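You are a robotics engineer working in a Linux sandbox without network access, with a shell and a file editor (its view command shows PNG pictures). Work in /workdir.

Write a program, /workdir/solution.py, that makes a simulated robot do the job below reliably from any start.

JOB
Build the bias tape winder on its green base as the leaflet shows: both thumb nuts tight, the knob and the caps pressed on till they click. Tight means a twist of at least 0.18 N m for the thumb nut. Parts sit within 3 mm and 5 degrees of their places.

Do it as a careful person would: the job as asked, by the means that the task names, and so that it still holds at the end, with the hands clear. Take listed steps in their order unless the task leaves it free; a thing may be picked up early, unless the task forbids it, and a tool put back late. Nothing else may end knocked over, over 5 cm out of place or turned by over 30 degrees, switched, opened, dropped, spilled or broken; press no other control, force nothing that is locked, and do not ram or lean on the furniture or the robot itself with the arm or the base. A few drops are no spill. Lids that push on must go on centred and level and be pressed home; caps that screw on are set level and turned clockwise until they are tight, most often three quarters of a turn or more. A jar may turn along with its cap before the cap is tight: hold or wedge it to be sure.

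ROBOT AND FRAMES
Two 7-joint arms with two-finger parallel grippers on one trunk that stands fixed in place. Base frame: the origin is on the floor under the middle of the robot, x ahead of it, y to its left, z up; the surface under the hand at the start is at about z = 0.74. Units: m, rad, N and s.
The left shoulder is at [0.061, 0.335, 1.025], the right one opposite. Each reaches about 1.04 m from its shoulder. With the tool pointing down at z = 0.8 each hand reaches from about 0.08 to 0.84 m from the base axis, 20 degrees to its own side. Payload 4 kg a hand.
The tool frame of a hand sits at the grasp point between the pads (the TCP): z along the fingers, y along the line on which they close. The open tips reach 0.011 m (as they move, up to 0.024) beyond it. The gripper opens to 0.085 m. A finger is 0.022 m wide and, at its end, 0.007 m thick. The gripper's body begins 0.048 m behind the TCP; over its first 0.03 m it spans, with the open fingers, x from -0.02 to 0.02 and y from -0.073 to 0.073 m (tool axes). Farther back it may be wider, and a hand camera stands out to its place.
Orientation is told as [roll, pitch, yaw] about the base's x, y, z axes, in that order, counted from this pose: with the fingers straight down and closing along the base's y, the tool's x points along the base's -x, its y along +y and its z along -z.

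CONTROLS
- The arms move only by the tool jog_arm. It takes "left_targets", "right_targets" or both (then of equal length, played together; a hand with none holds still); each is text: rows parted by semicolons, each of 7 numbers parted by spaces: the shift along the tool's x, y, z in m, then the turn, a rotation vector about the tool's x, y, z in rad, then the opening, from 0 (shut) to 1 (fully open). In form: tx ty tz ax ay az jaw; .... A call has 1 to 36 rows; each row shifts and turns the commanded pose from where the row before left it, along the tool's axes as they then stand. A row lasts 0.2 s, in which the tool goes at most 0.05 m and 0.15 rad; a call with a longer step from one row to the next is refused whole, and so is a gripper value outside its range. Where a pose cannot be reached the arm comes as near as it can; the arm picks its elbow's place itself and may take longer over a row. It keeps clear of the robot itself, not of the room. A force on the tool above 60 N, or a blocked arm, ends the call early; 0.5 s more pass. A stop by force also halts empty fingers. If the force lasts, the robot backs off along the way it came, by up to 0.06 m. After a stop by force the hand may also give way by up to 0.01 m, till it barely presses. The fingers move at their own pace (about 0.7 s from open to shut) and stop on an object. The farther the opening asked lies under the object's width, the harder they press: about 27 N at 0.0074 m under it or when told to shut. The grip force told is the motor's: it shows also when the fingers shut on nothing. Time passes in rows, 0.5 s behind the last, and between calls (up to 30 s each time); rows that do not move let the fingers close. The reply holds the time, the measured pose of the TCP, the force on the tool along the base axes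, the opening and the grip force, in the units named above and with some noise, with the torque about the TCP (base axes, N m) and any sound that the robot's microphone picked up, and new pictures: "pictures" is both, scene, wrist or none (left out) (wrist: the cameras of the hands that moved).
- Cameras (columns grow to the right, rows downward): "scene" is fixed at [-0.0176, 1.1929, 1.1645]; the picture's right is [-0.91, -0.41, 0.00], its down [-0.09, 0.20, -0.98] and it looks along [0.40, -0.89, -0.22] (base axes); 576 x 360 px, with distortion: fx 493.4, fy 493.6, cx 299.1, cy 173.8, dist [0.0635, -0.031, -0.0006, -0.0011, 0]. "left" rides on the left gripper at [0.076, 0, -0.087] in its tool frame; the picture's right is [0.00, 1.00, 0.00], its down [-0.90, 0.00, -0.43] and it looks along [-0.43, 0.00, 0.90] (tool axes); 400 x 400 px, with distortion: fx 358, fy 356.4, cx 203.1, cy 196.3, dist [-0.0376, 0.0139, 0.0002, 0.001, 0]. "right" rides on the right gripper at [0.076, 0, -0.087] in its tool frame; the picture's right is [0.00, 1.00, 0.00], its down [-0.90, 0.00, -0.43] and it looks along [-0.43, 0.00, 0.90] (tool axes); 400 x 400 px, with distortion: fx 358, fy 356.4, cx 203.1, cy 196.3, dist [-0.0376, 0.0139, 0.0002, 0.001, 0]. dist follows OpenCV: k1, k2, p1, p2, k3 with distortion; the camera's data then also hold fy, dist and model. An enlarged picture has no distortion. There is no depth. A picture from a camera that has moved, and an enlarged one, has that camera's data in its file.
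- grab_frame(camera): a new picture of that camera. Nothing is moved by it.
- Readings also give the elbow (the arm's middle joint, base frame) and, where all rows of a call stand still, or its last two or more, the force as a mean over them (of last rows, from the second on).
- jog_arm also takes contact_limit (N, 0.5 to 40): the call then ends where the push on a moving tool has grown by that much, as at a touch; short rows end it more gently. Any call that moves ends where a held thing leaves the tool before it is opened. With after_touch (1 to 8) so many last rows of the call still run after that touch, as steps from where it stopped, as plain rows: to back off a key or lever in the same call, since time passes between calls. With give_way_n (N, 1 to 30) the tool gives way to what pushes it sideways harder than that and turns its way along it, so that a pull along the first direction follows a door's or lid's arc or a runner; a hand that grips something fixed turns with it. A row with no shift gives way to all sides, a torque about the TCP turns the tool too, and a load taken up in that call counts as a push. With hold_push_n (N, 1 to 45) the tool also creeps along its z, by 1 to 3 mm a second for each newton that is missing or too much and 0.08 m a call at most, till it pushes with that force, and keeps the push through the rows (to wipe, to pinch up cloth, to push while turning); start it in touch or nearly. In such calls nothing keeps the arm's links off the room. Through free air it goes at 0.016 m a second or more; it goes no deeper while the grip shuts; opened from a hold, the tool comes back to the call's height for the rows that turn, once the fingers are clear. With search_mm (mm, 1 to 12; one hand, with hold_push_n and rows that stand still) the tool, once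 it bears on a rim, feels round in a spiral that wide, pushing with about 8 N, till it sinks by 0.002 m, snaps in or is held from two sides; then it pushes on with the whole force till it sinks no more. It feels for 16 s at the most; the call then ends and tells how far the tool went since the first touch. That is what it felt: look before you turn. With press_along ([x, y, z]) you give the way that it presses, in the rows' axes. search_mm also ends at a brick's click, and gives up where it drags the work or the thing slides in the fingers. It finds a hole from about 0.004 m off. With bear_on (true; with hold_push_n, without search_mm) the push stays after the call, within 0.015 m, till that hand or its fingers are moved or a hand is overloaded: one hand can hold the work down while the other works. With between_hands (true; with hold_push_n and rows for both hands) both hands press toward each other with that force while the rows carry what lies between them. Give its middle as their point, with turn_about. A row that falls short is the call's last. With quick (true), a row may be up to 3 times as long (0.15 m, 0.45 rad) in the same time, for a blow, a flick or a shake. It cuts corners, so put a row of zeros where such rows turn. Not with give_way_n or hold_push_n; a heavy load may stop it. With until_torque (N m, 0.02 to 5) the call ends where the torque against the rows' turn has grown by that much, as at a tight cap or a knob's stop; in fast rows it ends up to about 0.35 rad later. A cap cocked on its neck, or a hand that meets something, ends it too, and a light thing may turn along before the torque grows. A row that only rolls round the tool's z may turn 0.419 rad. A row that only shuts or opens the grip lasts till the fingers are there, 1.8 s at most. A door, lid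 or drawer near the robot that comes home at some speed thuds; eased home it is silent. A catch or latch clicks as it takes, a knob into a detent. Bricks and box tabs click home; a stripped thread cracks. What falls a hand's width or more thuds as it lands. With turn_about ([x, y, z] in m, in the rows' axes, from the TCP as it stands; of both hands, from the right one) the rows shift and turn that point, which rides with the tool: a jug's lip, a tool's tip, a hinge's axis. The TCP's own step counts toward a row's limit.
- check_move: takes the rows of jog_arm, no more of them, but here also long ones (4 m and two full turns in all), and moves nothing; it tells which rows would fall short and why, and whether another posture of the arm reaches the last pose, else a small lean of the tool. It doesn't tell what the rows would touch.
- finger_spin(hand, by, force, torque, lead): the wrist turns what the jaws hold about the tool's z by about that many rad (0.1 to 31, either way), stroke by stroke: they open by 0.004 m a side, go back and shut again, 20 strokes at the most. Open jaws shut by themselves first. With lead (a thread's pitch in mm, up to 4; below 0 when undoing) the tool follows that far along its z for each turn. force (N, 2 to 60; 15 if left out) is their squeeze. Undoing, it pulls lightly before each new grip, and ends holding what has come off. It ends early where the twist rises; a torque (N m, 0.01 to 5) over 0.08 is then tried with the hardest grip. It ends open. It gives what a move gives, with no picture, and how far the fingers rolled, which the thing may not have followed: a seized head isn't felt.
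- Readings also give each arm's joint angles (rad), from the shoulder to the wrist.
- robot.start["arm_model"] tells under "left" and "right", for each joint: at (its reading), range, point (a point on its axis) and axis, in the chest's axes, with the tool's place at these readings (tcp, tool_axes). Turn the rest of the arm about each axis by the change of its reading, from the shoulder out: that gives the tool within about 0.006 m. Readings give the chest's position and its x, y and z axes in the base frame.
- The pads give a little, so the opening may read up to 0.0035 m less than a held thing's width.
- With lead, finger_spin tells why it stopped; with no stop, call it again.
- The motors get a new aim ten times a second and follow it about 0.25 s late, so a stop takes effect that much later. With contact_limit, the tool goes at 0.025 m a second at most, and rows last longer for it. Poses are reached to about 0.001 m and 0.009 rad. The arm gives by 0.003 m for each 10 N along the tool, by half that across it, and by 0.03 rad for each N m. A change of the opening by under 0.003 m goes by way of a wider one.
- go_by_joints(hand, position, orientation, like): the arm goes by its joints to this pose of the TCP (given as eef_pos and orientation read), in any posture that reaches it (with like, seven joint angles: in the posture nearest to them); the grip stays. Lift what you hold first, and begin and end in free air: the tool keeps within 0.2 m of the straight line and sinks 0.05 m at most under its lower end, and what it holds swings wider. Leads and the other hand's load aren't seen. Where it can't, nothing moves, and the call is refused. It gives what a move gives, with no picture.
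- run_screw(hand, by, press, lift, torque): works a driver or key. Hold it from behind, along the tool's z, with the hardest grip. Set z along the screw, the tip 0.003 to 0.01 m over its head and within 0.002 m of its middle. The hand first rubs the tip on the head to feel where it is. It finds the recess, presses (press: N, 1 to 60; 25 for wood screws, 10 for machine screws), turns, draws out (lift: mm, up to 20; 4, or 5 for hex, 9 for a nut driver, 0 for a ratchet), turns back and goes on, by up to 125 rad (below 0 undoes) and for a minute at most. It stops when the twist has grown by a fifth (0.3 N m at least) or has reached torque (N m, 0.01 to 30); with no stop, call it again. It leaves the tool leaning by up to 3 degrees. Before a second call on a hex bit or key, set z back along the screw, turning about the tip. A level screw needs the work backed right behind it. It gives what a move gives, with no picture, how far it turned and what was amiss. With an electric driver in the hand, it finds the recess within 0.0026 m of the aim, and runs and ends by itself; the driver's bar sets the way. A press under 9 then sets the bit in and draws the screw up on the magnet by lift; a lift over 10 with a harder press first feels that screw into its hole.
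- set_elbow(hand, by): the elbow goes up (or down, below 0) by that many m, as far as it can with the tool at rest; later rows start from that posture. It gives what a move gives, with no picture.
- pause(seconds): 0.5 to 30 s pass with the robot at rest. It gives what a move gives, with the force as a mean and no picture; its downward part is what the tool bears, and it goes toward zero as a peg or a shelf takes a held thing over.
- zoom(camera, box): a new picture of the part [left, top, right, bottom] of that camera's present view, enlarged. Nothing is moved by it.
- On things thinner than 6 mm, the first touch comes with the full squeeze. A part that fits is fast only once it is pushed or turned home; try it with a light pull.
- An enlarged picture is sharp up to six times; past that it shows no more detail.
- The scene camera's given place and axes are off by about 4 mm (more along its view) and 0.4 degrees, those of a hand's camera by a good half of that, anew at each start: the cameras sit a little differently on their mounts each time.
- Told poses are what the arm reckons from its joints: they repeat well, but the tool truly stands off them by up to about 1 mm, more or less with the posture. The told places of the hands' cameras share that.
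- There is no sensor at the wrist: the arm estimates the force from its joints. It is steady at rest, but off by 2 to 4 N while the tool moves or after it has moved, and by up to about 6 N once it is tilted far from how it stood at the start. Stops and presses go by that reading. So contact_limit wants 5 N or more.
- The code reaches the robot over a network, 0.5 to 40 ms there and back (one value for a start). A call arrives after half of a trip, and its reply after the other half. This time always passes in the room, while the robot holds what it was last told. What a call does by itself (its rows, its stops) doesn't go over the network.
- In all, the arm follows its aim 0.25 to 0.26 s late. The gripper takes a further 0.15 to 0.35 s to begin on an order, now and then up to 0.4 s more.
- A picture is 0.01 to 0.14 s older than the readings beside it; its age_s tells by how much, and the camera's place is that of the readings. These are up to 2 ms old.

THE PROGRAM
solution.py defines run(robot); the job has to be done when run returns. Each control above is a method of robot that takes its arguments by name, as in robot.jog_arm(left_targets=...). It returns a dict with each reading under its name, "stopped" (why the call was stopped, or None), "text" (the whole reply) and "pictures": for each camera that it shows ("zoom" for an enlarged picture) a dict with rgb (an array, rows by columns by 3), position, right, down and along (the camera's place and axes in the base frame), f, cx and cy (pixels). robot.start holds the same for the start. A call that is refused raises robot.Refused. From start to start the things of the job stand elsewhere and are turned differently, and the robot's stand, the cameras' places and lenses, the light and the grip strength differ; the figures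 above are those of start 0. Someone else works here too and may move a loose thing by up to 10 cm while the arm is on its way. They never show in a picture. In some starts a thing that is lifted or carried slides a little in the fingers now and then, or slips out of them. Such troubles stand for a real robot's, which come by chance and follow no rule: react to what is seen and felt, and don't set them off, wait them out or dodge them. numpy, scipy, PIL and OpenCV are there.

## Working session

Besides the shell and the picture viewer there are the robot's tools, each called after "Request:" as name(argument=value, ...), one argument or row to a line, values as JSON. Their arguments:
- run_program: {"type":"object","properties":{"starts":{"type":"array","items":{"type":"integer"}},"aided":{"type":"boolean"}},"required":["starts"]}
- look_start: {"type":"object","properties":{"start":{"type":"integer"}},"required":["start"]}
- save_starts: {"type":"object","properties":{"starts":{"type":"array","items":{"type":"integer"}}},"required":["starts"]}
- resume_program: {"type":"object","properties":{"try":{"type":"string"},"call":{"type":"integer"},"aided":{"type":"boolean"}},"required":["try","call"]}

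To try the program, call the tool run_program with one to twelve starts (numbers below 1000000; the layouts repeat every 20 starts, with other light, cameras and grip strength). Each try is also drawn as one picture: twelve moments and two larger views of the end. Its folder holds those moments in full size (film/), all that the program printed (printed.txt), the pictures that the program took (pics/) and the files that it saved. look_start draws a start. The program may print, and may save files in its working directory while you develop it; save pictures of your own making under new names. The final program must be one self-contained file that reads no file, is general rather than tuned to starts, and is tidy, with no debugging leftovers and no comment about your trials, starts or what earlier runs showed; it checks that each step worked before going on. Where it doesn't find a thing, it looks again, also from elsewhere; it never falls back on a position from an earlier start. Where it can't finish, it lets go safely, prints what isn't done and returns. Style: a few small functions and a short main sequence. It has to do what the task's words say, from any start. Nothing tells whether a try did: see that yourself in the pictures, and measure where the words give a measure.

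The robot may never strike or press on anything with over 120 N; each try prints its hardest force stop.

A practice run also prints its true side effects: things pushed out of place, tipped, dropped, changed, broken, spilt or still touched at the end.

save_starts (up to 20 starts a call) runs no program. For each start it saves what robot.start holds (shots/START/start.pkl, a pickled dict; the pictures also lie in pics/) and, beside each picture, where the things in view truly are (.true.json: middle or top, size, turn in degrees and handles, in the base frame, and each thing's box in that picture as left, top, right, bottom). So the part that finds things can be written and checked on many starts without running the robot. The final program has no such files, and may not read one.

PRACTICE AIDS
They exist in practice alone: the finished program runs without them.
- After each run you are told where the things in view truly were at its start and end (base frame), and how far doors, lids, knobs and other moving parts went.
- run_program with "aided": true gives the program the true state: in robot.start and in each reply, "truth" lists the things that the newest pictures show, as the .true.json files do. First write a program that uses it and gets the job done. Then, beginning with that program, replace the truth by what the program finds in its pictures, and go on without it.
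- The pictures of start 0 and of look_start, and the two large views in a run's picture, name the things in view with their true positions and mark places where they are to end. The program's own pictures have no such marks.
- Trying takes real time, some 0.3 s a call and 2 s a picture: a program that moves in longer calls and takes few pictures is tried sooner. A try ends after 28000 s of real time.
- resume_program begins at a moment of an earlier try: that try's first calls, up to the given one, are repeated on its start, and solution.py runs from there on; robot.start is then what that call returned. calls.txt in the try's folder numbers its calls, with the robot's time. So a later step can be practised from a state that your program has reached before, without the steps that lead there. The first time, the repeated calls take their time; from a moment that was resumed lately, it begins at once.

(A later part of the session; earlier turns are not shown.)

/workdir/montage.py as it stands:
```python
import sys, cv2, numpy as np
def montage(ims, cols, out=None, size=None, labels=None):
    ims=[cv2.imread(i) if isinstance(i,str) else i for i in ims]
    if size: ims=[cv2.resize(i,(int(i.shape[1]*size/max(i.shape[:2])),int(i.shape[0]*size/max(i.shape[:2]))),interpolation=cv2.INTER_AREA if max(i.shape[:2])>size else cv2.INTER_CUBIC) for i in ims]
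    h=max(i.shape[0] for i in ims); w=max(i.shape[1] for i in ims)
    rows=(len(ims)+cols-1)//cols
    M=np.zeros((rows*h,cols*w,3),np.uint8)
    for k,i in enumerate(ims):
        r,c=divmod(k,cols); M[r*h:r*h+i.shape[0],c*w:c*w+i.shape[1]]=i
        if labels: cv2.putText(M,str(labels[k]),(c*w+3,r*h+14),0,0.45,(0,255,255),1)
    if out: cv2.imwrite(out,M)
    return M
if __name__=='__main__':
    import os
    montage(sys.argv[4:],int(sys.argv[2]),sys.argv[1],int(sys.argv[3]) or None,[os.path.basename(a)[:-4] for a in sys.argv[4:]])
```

Request:
run_program(
  starts=[5],
  aided=true,
)

```text
start 5: the program crashed; ended at 7 s after 3 calls; force stops 0; side effects: none; picture: runs/005_start5/film.png
truly, at the start (base frame, m): thrust collar middle [0.26, 0.012, 0.745], turned 104.0 degrees; thrust collar middle [0.231, 0.128, 0.745], turned 88.0 degrees; thrust collar middle [0.276, -0.064, 0.745], turned 85.0 degrees; large gear middle [0.367, 0.143, 0.762], turned -105.0 degrees; idler gear middle [0.51, 0.155, 0.751], turned -138.0 degrees; small gear middle [0.626, 0.22, 0.762], turned 161.0 degrees; bridge pillar middle [0.286, 0.104, 0.756], turned 86.0 degrees; bridge pillar middle [0.398, 0.303, 0.756], turned -156.0 degrees; bridge plate middle [0.608, -0.035, 0.744], turned -89.0 degrees; crank arm middle [0.259, -0.144, 0.756], turned -80.0 degrees; lower reel flange middle [0.476, -0.493, 0.748], turned 150.0 degrees; reel core middle [0.465, -0.327, 0.752], turned 162.0 degrees; upper reel flange middle [0.338, -0.336, 0.748], turned 180.0 degrees; guide roller middle [0.31, -0.192, 0.756], turned 25.0 degrees; thumb nut middle [0.332, -0.054, 0.748], turned -98.0 degrees; thumb nut middle [0.518, -0.062, 0.748], turned 151.0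 degrees
truly, at the end (base frame, m): thrust collar middle [0.26, 0.012, 0.745], turned 104.0 degrees; thrust collar middle [0.231, 0.128, 0.745], turned 88.0 degrees; thrust collar middle [0.276, -0.064, 0.745], turned 85.0 degrees; large gear middle [0.367, 0.143, 0.762], turned -105.0 degrees; idler gear middle [0.51, 0.155, 0.751], turned -138.0 degrees; small gear middle [0.626, 0.22, 0.762], turned 161.0 degrees; bridge pillar middle [0.286, 0.104, 0.756], turned 86.0 degrees; bridge pillar middle [0.398, 0.303, 0.756], turned -156.0 degrees; bridge plate middle [0.608, -0.035, 0.744], turned -89.0 degrees; crank arm middle [0.259, -0.144, 0.756], turned -80.0 degrees; lower reel flange middle [0.476, -0.493, 0.748], turned 150.0 degrees; reel core middle [0.465, -0.327, 0.752], turned 162.0 degrees; upper reel flange middle [0.338, -0.336, 0.748], turned 180.0 degrees; guide roller middle [0.31, -0.192, 0.756], turned 25.0 degrees; thumb nut middle [0.332, -0.054, 0.748], turned -98.0 degrees; thumb nut middle [0.518, -0.062, 0.748], turned 151.0 degrees
thrust collar [0.26, 0.012, 0.745] 104.0
Traceback (most recent call last):
  File "solution.py", line 64, in run
    aim(a,P,0.24 if pitch>0 else 0.3,[0,pitch,ph+a.sg*np.pi/2*(2 if pitch>0 else 1)]); zoomat(a,P,max(t['size'])*0.7,t['name'])
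                                                                                       ~~~~~~^^^^^^^^^^^^^^^^^^^^^^^^^^^^^^^^^^
  File "solution.py", line 44, in zoomat
    o=arm.r.zoom(camera=arm.n,box=box); arm.update(o)
                                        ~~~~~~~~~~^^^
  File "solution.py", line 9, in update
    s.o=o; s.p=np.array(o[s.n+'_eef_pos']); e=np.array(o[s.n+'_orientation']); s.R=rot(e)
                        ~^^^^^^^^^^^^^^^^
KeyError: 'left_eef_pos'
```

```bash
cd /workdir; sed -i 's/box=box); arm.update(o)/box=box)/' lib0.py solution.py
```

```text
(no output)
```

Request:
run_program(
  starts=[5],
  aided=true,
)

```text
start 5: the program crashed; ended at 6 s after 3 calls; force stops 0; side effects: none; picture: runs/006_start5/film.png
truly, at the start (base frame, m): thrust collar middle [0.26, 0.012, 0.745], turned 104.0 degrees; thrust collar middle [0.231, 0.128, 0.745], turned 88.0 degrees; thrust collar middle [0.276, -0.064, 0.745], turned 85.0 degrees; large gear middle [0.367, 0.143, 0.762], turned -105.0 degrees; idler gear middle [0.51, 0.155, 0.751], turned -138.0 degrees; small gear middle [0.626, 0.22, 0.762], turned 161.0 degrees; bridge pillar middle [0.286, 0.104, 0.756], turned 86.0 degrees; bridge pillar middle [0.398, 0.303, 0.756], turned -156.0 degrees; bridge plate middle [0.608, -0.035, 0.744], turned -89.0 degrees; crank arm middle [0.259, -0.144, 0.756], turned -80.0 degrees; lower reel flange middle [0.476, -0.493, 0.748], turned 150.0 degrees; reel core middle [0.465, -0.327, 0.752], turned 162.0 degrees; upper reel flange middle [0.338, -0.336, 0.748], turned 180.0 degrees; guide roller middle [0.31, -0.192, 0.756], turned 25.0 degrees; thumb nut middle [0.332, -0.054, 0.748], turned -98.0 degrees; thumb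 nut middle [0.518, -0.062, 0.748], turned 151.0 degrees
truly, at the end (base frame, m): thrust collar middle [0.26, 0.012, 0.745], turned 104.0 degrees; thrust collar middle [0.231, 0.128, 0.745], turned 88.0 degrees; thrust collar middle [0.276, -0.064, 0.745], turned 85.0 degrees; large gear middle [0.367, 0.143, 0.762], turned -105.0 degrees; idler gear middle [0.51, 0.155, 0.751], turned -138.0 degrees; small gear middle [0.626, 0.22, 0.762], turned 161.0 degrees; bridge pillar middle [0.286, 0.104, 0.756], turned 86.0 degrees; bridge pillar middle [0.398, 0.303, 0.756], turned -156.0 degrees; bridge plate middle [0.608, -0.035, 0.744], turned -89.0 degrees; crank arm middle [0.259, -0.144, 0.756], turned -80.0 degrees; lower reel flange middle [0.476, -0.493, 0.748], turned 150.0 degrees; reel core middle [0.465, -0.327, 0.752], turned 162.0 degrees; upper reel flange middle [0.338, -0.336, 0.748], turned 180.0 degrees; guide roller middle [0.31, -0.192, 0.756], turned 25.0 degrees; thumb nut middle [0.332, -0.054, 0.748], turned -98.0 degrees; thumb nut middle [0.518, -0.062, 0.748], turned 151.0 degrees
thrust collar [0.26, 0.012, 0.745] 104.0
Traceback (most recent call last):
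  File "solution.py", line 64, in run
    aim(a,P,0.24 if pitch>0 else 0.3,[0,pitch,ph+a.sg*np.pi/2*(2 if pitch>0 else 1)]); zoomat(a,P,max(t['size'])*0.7,t['name'])
                                                                                       ~~~~~~^^^^^^^^^^^^^^^^^^^^^^^^^^^^^^^^^^
  File "solution.py", line 45, in zoomat
    LOG.append(dict(tag=tag,arm=arm.n,pic=o['pictures']['zoom'],pose=arm.pose,box=box,P=P,j=o[arm.n+'_joint angles'],gap=o[arm.n+'_finger_gap']))
                                                                                            ~^^^^^^^^^^^^^^^^^^^^^^^
KeyError: 'left_joint angles'
```

```bash
cd /workdir; cat runs/006_start5/printed.txt; python3 - <<'E'
import pickle
from montage import montage
L=pickle.load(open('runs/006_start5/log.pkl','rb'))
I=[i for i,l in enumerate(L) if not l['tag'].startswith('base')]
montage([L[i]['pic']['rgb'][...,::-1] for i in I],7,'v/a.png',280,I)
I=[i for i,l in enumerate(L) if l['tag'].startswith('base')]
montage([L[i]['pic']['rgb'][...,::-1] for i in I],6,'v/b.png',330,I)
E
```

```text
thrust collar [0.26, 0.012, 0.745] 104.0
Traceback (most recent call last):
  File "solution.py", line 64, in run
    aim(a,P,0.24 if pitch>0 else 0.3,[0,pitch,ph+a.sg*np.pi/2*(2 if pitch>0 else 1)]); zoomat(a,P,max(t['size'])*0.7,t['name'])
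                                                                                       ~~~~~~^^^^^^^^^^^^^^^^^^^^^^^^^^^^^^^^^^
  File "solution.py", line 45, in zoomat
    LOG.append(dict(tag=tag,arm=arm.n,pic=o['pictures']['zoom'],pose=arm.pose,box=box,P=P,j=o[arm.n+'_joint angles'],gap=o[arm.n+'_finger_gap']))
                                                                                            ~^^^^^^^^^^^^^^^^^^^^^^^
KeyError: 'left_joint angles'Traceback (most recent call last):
  File "<stdin>", line 3, in <module>
FileNotFoundError: [Errno 2] No such file or directory: 'runs/006_start5/log.pkl'
```

View /workdir/v/a.png

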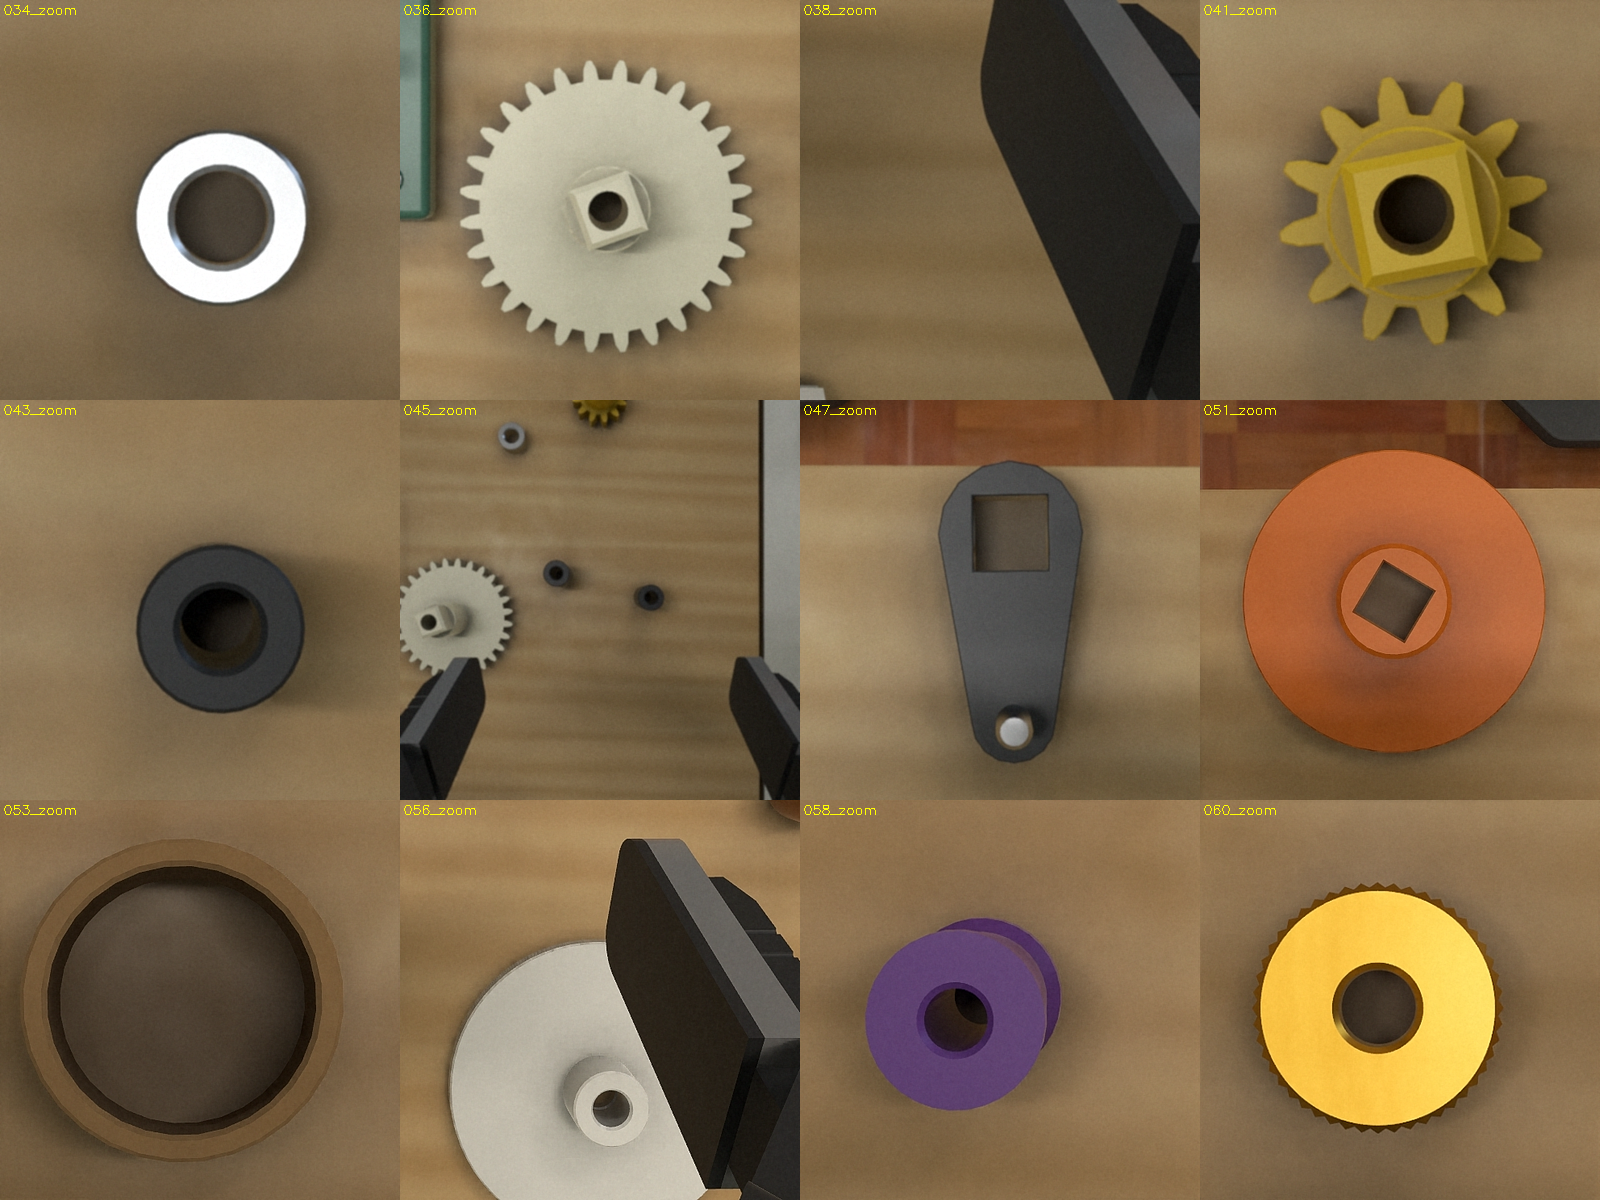

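View /workdir/v/b.png

```text
The path /workdir/v/b.png does not exist. Please provide a valid path.
```

```bash
cd /workdir; sed -i "s/j=o\[arm.n/j=arm.o[arm.n/; s/gap=o\[arm.n/gap=arm.o[arm.n/" lib0.py solution.py
```

```text
(no output)
```

Request:
run_program(
  starts=[5],
  aided=true,
)

```text
start 5: the program ran to its end; ended at 136 s after 95 calls; force stops 1, the hardest at 77 N; side effects: none; picture: runs/007_start5/film.png
truly, at the start (base frame, m): thrust collar middle [0.26, 0.012, 0.745], turned 104.0 degrees; thrust collar middle [0.231, 0.128, 0.745], turned 88.0 degrees; thrust collar middle [0.276, -0.064, 0.745], turned 85.0 degrees; large gear middle [0.367, 0.143, 0.762], turned -105.0 degrees; idler gear middle [0.51, 0.155, 0.751], turned -138.0 degrees; small gear middle [0.626, 0.22, 0.762], turned 161.0 degrees; bridge pillar middle [0.286, 0.104, 0.756], turned 86.0 degrees; bridge pillar middle [0.398, 0.303, 0.756], turned -156.0 degrees; bridge plate middle [0.608, -0.035, 0.744], turned -89.0 degrees; crank arm middle [0.259, -0.144, 0.756], turned -80.0 degrees; lower reel flange middle [0.476, -0.493, 0.748], turned 150.0 degrees; reel core middle [0.465, -0.327, 0.752], turned 162.0 degrees; upper reel flange middle [0.338, -0.336, 0.748], turned 180.0 degrees; guide roller middle [0.31, -0.192, 0.756], turned 25.0 degrees; thumb nut middle [0.332, -0.054, 0.748], turned -98.0 degrees; thumb nut middle [0.518, -0.062, 0.748], turned 151.0 degrees
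truly, at the end (base frame, m): thrust collar middle [0.26, 0.012, 0.745], turned 104.0 degrees; thrust collar middle [0.231, 0.128, 0.745], turned 88.0 degrees; thrust collar middle [0.276, -0.064, 0.745], turned 85.0 degrees; large gear middle [0.367, 0.143, 0.762], turned -105.0 degrees; idler gear middle [0.51, 0.155, 0.751], turned -138.0 degrees; small gear middle [0.626, 0.22, 0.762], turned 161.0 degrees; bridge pillar middle [0.286, 0.104, 0.756], turned 86.0 degrees; bridge pillar middle [0.398, 0.303, 0.756], turned -156.0 degrees; bridge plate middle [0.608, -0.035, 0.744], turned -89.0 degrees; crank arm middle [0.259, -0.144, 0.756], turned -80.0 degrees; lower reel flange middle [0.476, -0.493, 0.748], turned 150.0 degrees; reel core middle [0.479, -0.329, 0.752], turned 151.0 degrees; upper reel flange middle [0.419, -0.304, 0.748], turned -174.0 degrees; guide roller middle [0.31, -0.192, 0.756], turned 25.0 degrees; thumb nut middle [0.332, -0.054, 0.748], turned -98.0 degrees; thumb nut middle [0.518, -0.062, 0.748], turned 151.0 degrees
thrust collar [0.26, 0.012, 0.745] 104.0
large gear [0.367, 0.143, 0.762] -105.0
idler gear [0.51, 0.155, 0.751] -138.0
small gear [0.626, 0.22, 0.762] 161.0
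bridge pillar [0.286, 0.104, 0.756] 86.0
bridge plate [0.608, -0.035, 0.744] -89.0
crank arm [0.259, -0.144, 0.756] -80.0
["right hand out of reach, approached as far as the arm can: row 10 (row 10: the arm would meet the robot's body; short by 0.004 m and 0.052 rad)"]
lower reel flange [0.476, -0.493, 0.748] 150.0
['right hand out of reach, approached as far as the arm can: row 16 (row 16: joint 1 at its end (1 is at the shoulder); short by 0.008 m and 0.052 rad)']
reel core [0.465, -0.327, 0.752] 162.0
['right hand out of reach, approached as far as the arm can: row 11 (row 11: joint 4 at its end (1 is at the shoulder); short by 0.007 m and 0.122 rad)']
upper reel flange [0.338, -0.336, 0.748] 180.0
["right hand out of reach, approached as far as the arm can: row 9 (row 9: the arm would meet the robot's body; short by 0.015 m and 0.122 rad)"]
["right hand out of reach, approached as far as the arm can: row 1 (row 1: the arm would meet the robot's body; short by 0.011 m and 0.122 rad)"]
guide roller [0.31, -0.192, 0.756] 25.0
['right hand out of reach, approached as far as the arm can: row 3 (row 3: joint 4 at its end (1 is at the shoulder); short by 0.003 m and 0.07 rad)']
thumb nut [0.332, -0.054, 0.748] -98.0
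knob [0.495, -0.39, 0.755] 0
STOP stopped in row 8 (right hand): the force on the tool passed its limit at 77 N (the readings are from after the stop); the commanded pose is now the measured one
['stops so far: 1, the hardest at 77 N', 'stopped in row 8 (right hand): the force on the tool passed its limit at 77 N (the readings are from after the stop); the commanded pose is now the measured one']
cap [0.535, -0.19, 0.748] 0
['stops so far: 1, the hardest at 77 N']
['stops so far: 1, the hardest at 77 N']
['stops so far: 1, the hardest at 77 N']
['stops so far: 1, the hardest at 77 N']
['stops so far: 1, the hardest at 77 N']
['stops so far: 1, the hardest at 77 N']
['stops so far: 1, the hardest at 77 N']
['stops so far: 1, the hardest at 77 N']
['stops so far: 1, the hardest at 77 N']
['stops so far: 1, the hardest at 77 N']
['stops so far: 1, the hardest at 77 N']
['stops so far: 1, the hardest at 77 N']
```

```bash
cd /workdir; python3 - <<'E'
import pickle
from montage import montage
L=pickle.load(open('runs/007_start5/log.pkl','rb'))
I=[i for i,l in enumerate(L) if not l['tag'].startswith('base')]
montage([L[i]['pic']['rgb'][...,::-1] for i in I],7,'v/a.png',280,I)
I=[i for i,l in enumerate(L) if l['tag'].startswith('base')]
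montage([L[i]['pic']['rgb'][...,::-1] for i in I],6,'v/b.png',330,I)
E
```

```text
(no output)
```

View /workdir/v/a.png

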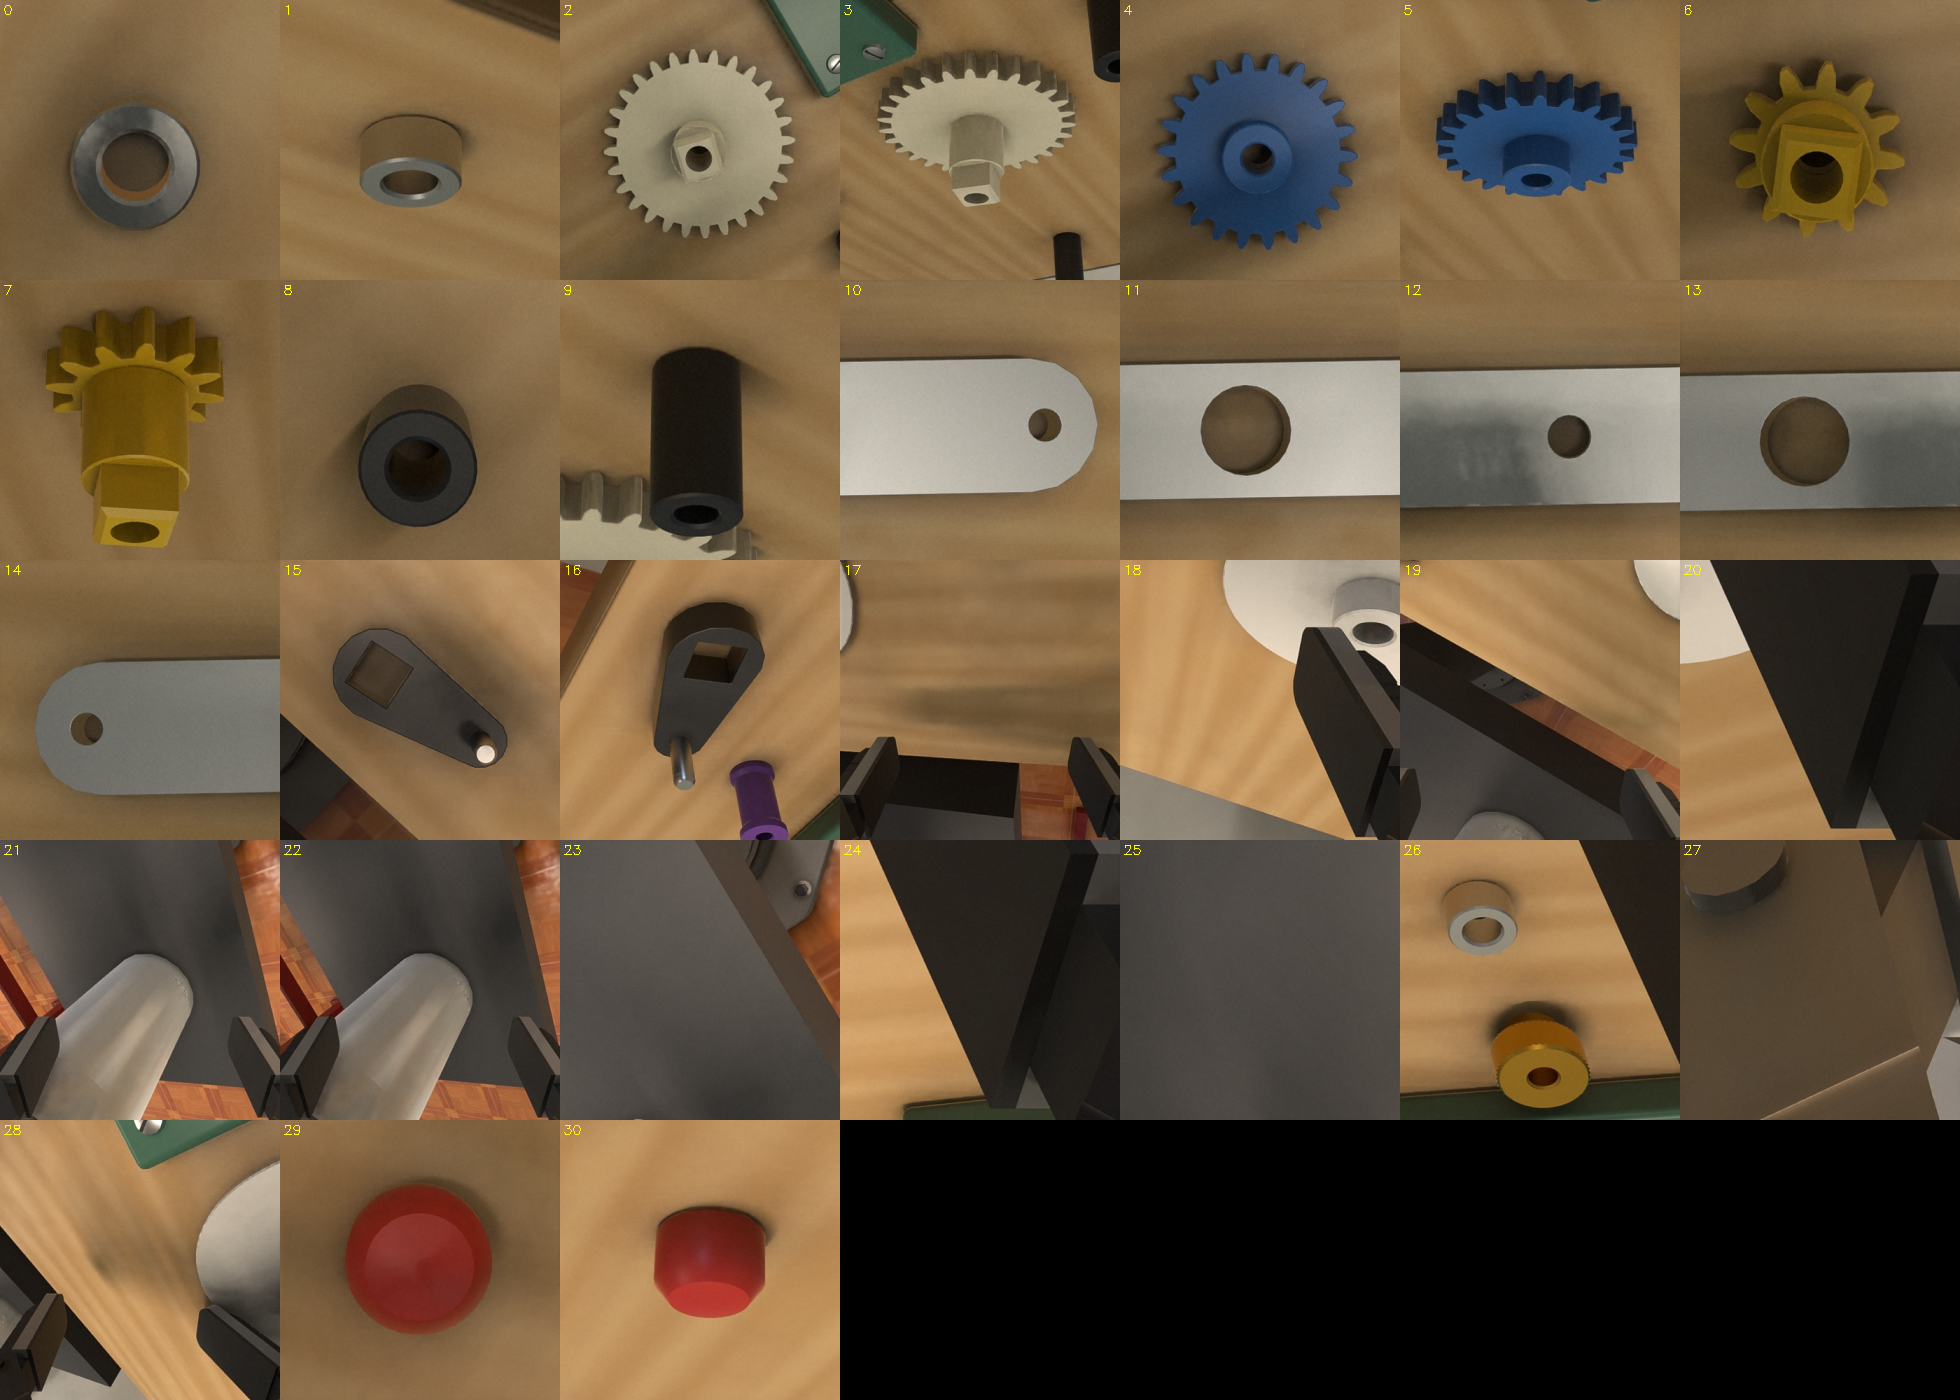

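View /workdir/v/b.png

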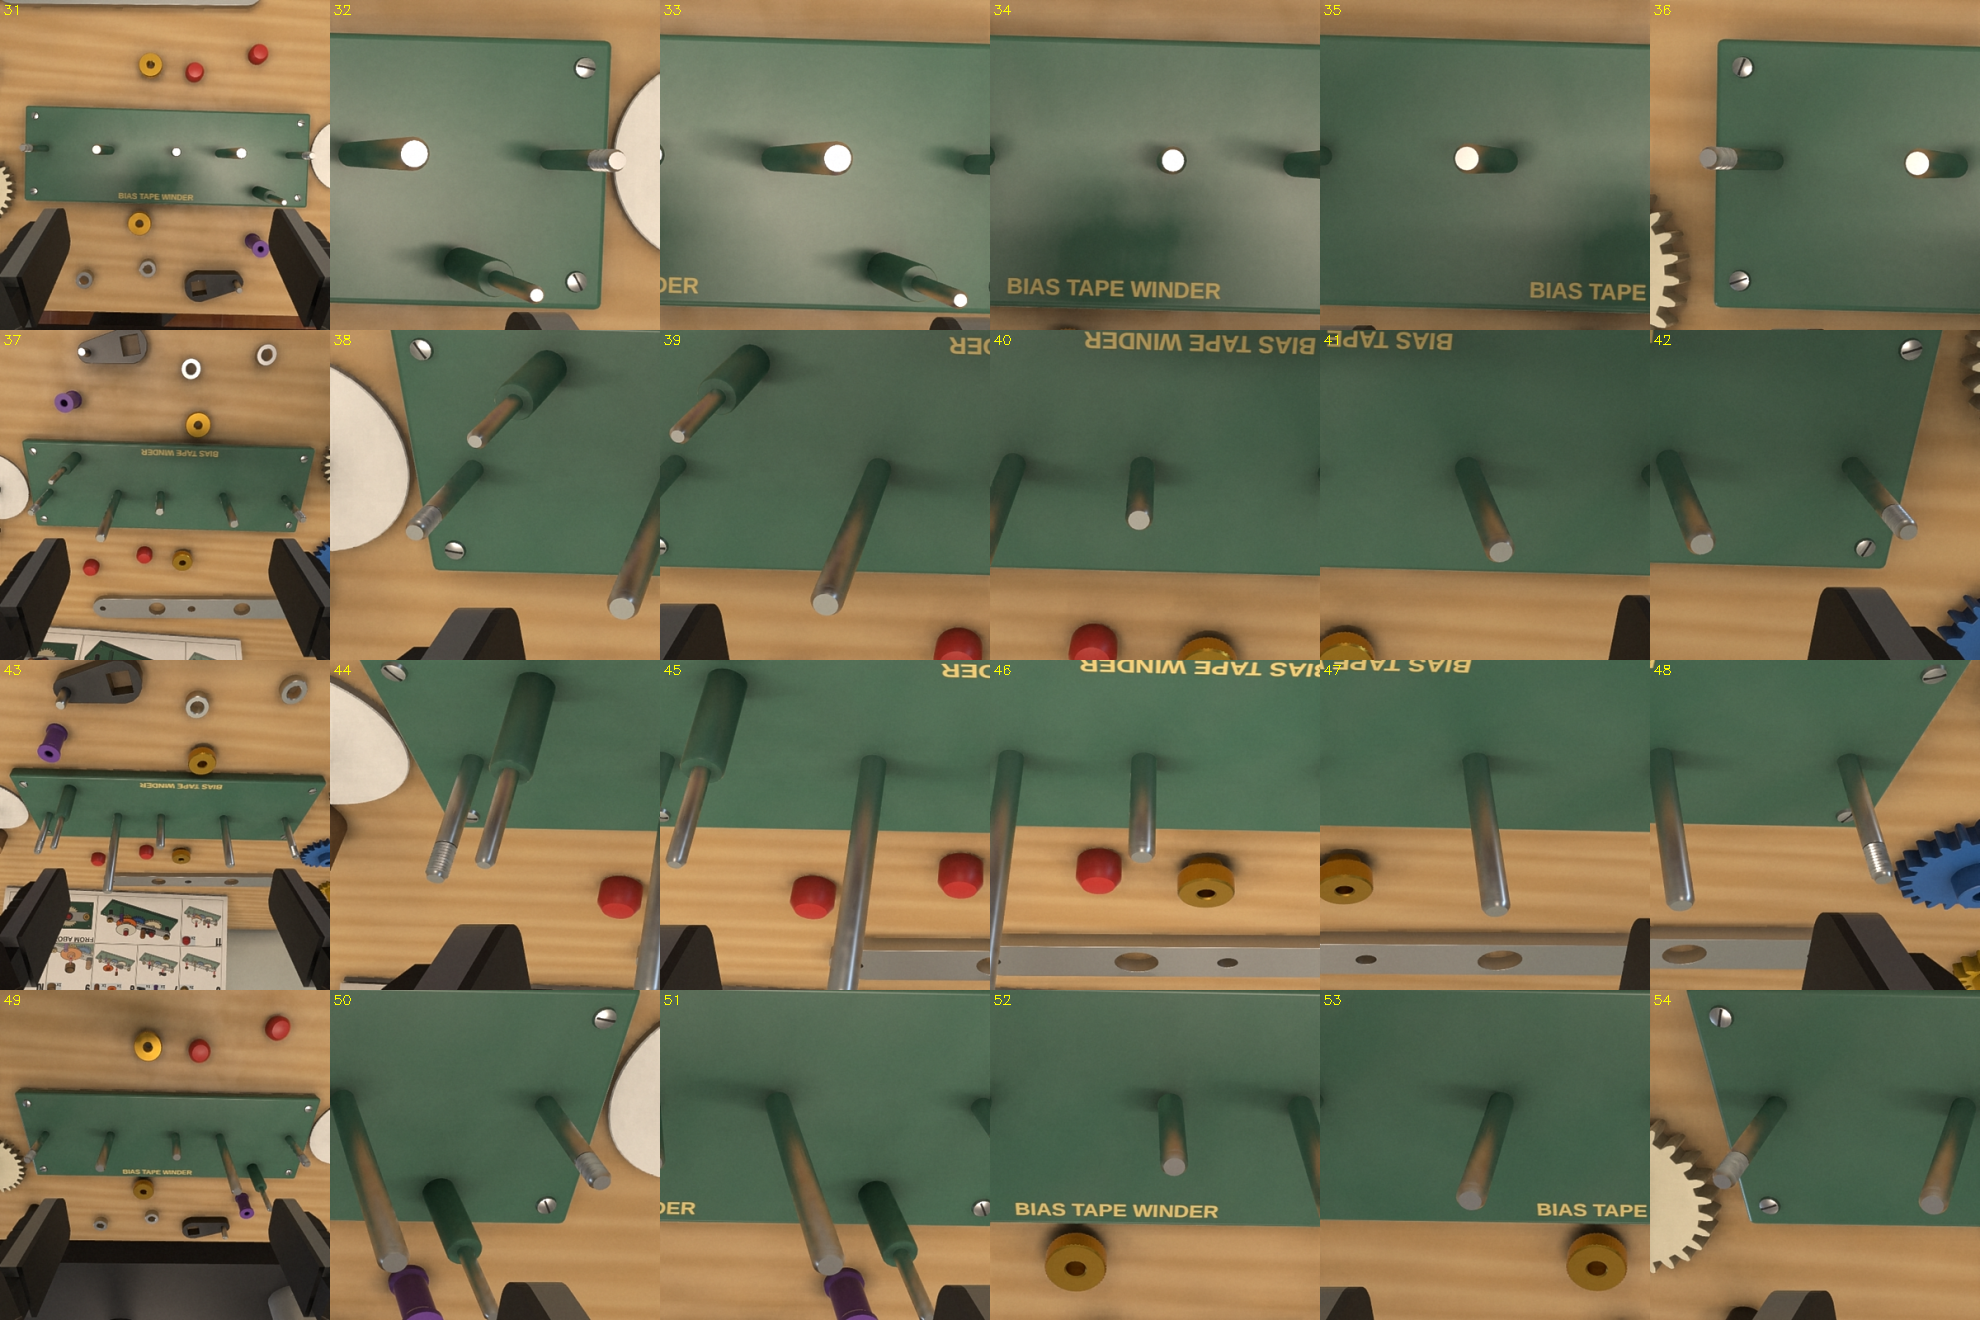

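```bash
cd /workdir; cat > ba0.py <<'E'
import pickle,numpy as np
from scipy.optimize import least_squares
from scipy.spatial.transform import Rotation as Rot
np.set_printoptions(precision=2,suppress=True,linewidth=150)
L=pickle.load(open('runs/007_start5/log.pkl','rb'))
N=['sL','s1','s2','s3','sR','post','fr','nr','fl','nl']
O=[(32,'s3',414,153),(32,'sR',617,160),(32,'post',537,295),(32,'fr',585,67),(32,'nr',576,282),(34,'s2',1173,160),(35,'s1',1466,158),(36,'sL',1708,158),(36,'fl',1742,67),(36,'nl',1739,280),
(38,'post',475,440),(38,'sR',414,532),(38,'s3',622,608),(38,'nr',420,349),(38,'fr',455,550),(40,'s2',1139,520),(41,'s1',1501,552),(42,'sL',1908,531),(42,'nl',1911,350),(42,'fl',1865,549),
(44,'sR',436,878),(44,'post',485,863),(46,'s2',1142,856),(47,'s1',1496,911),(48,'sL',1882,879),
(50,'s3',394,1263),(50,'sR',600,1181),(50,'fr',605,1019),(50,'nr',547,1206),(52,'s2',1174,1166),(53,'s1',1470,1199),(54,'sL',1724,1180),(54,'fl',1720,1017),(54,'nl',1769,1206)]
def res(x):
    r=[]
    for i,n,u,v in O:
        p=L[i]['pic']; M=np.c_[p['right'],p['down'],p['along']]; c=p['position']+M@x[:3]; M=M@Rot.from_rotvec(x[3:6]).as_matrix()
        q=(x[6:].reshape(-1,3)[N.index(n)]-c)@M
        r+=[q[0]/q[2]*p['f']+p['cx']-(u%330)*400/330,q[1]/q[2]*p['f']+p['cy']-(v%330)*400/330]
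    return np.r_[r,x[:3]/0.003,x[3:6]/0.005]
s=least_squares(res,np.r_[np.zeros(6),np.tile([0.41,-0.09,0.78],10)])
print(s.x[:6]*1e3,np.std(s.fun)); P=s.x[6:].reshape(-1,3); o=(P[0]+P[4])/2; o[2]=0.74; a=np.arctan2(*(P[4]-P[0])[1::-1]); print(o*1e3,np.degrees(a))
for n,p in zip(N,(P-o)@Rot.from_euler('z',a).as_matrix()*1e3): print(n,p)
for l in L[31:34]: print(l['box'],l['pic']['f'],l['pic']['cx'],l['pic']['cy'])
p=pickle.load(open('shots/5/start.pkl','rb'))['pictures']['right']; print(p['f'],p['fy'],p['cx'],p['cy'],p['dist'])
E
python3 ba0.py
cat > ortho0.py <<'E'
import pickle,numpy as np,cv2,json
from montage import montage
def load(path):
    p=json.load(open(path+'.json')); p={k:np.array(v) for k,v in p.items()}; p['rgb']=cv2.imread(path+'.png')[...,::-1]; return p
def plane(p,o,ex,ey,half,res,grid=5):
    s=np.arange(-half,half,res); A,B=np.meshgrid(s,-s); P=np.array(o)+(A[...,None]*ex+B[...,None]*ey)*1e-3
    q=P-p['position']; z=q@p['along']
    im=cv2.remap(p['rgb'][...,::-1].copy(),(q@p['right']/z*p['f']+p['cx']).astype('f4'),(q@p['down']/z*p['f']+p['cy']).astype('f4'),cv2.INTER_CUBIC)
    im=(255*(im/255)**0.75).astype('u1')
    return im
def top(p,o,half,res): return plane(p,o,np.array([1,0,0]),np.array([0,1,0]),half,res)
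def side(p,o,half,res):
    d=np.array(o)-p['position']; d[2]=0; d/=np.linalg.norm(d); return plane(p,o,np.cross(d,[0,0,1]),np.array([0,0,1]),half,res)
E
python3 - <<'E'
from ortho0 import *
L=pickle.load(open('runs/007_start5/log.pkl','rb'))
ims=[]
for i,z in ((2,.752),(4,.752),(6,.752)): ims.append(top(L[i]['pic'],[*L[i]['P'][:2],z],50,0.2))
ims.append(top(load('runs/004_start2/pics/047_zoom'),[0.403,0.249,.754],50,0.2))
for i in (3,5,7,16): ims.append(side(L[i]['pic'],[*L[i]['P'][:2],.76],50,0.2))
montage(ims,4,'v/a.png')
E
```

```text
[-1.41 -0.4   0.07 -0.4   4.87 -4.24] 0.9165366107442731
[417.52 -84.32 740.  ] -89.62606546083698
sL [-142.25    0.     68.99]
s1 [-67.69   0.24  81.22]
s2 [ 8.3   0.11 59.25]
s3 [ 60.16  -0.2  113.43]
sR [142.25  -0.    69.28]
post [107.07 -44.37  90.3 ]
fr [155.29  37.88  15.75]
nr [155.47 -50.26  15.35]
fl [-155.13   38.18   16.06]
nl [-155.36  -49.62   15.57]
[0, 0, 400, 400] 349.2 203.5 196.3
[258, 120, 399, 261] 1000.4 -153.3 216.5
[218, 118, 359, 259] 1003.4 -41.1 222.2
358.0 356.4 203.1 196.3 [-0.04  0.01  0.    0.    0.  ]
```

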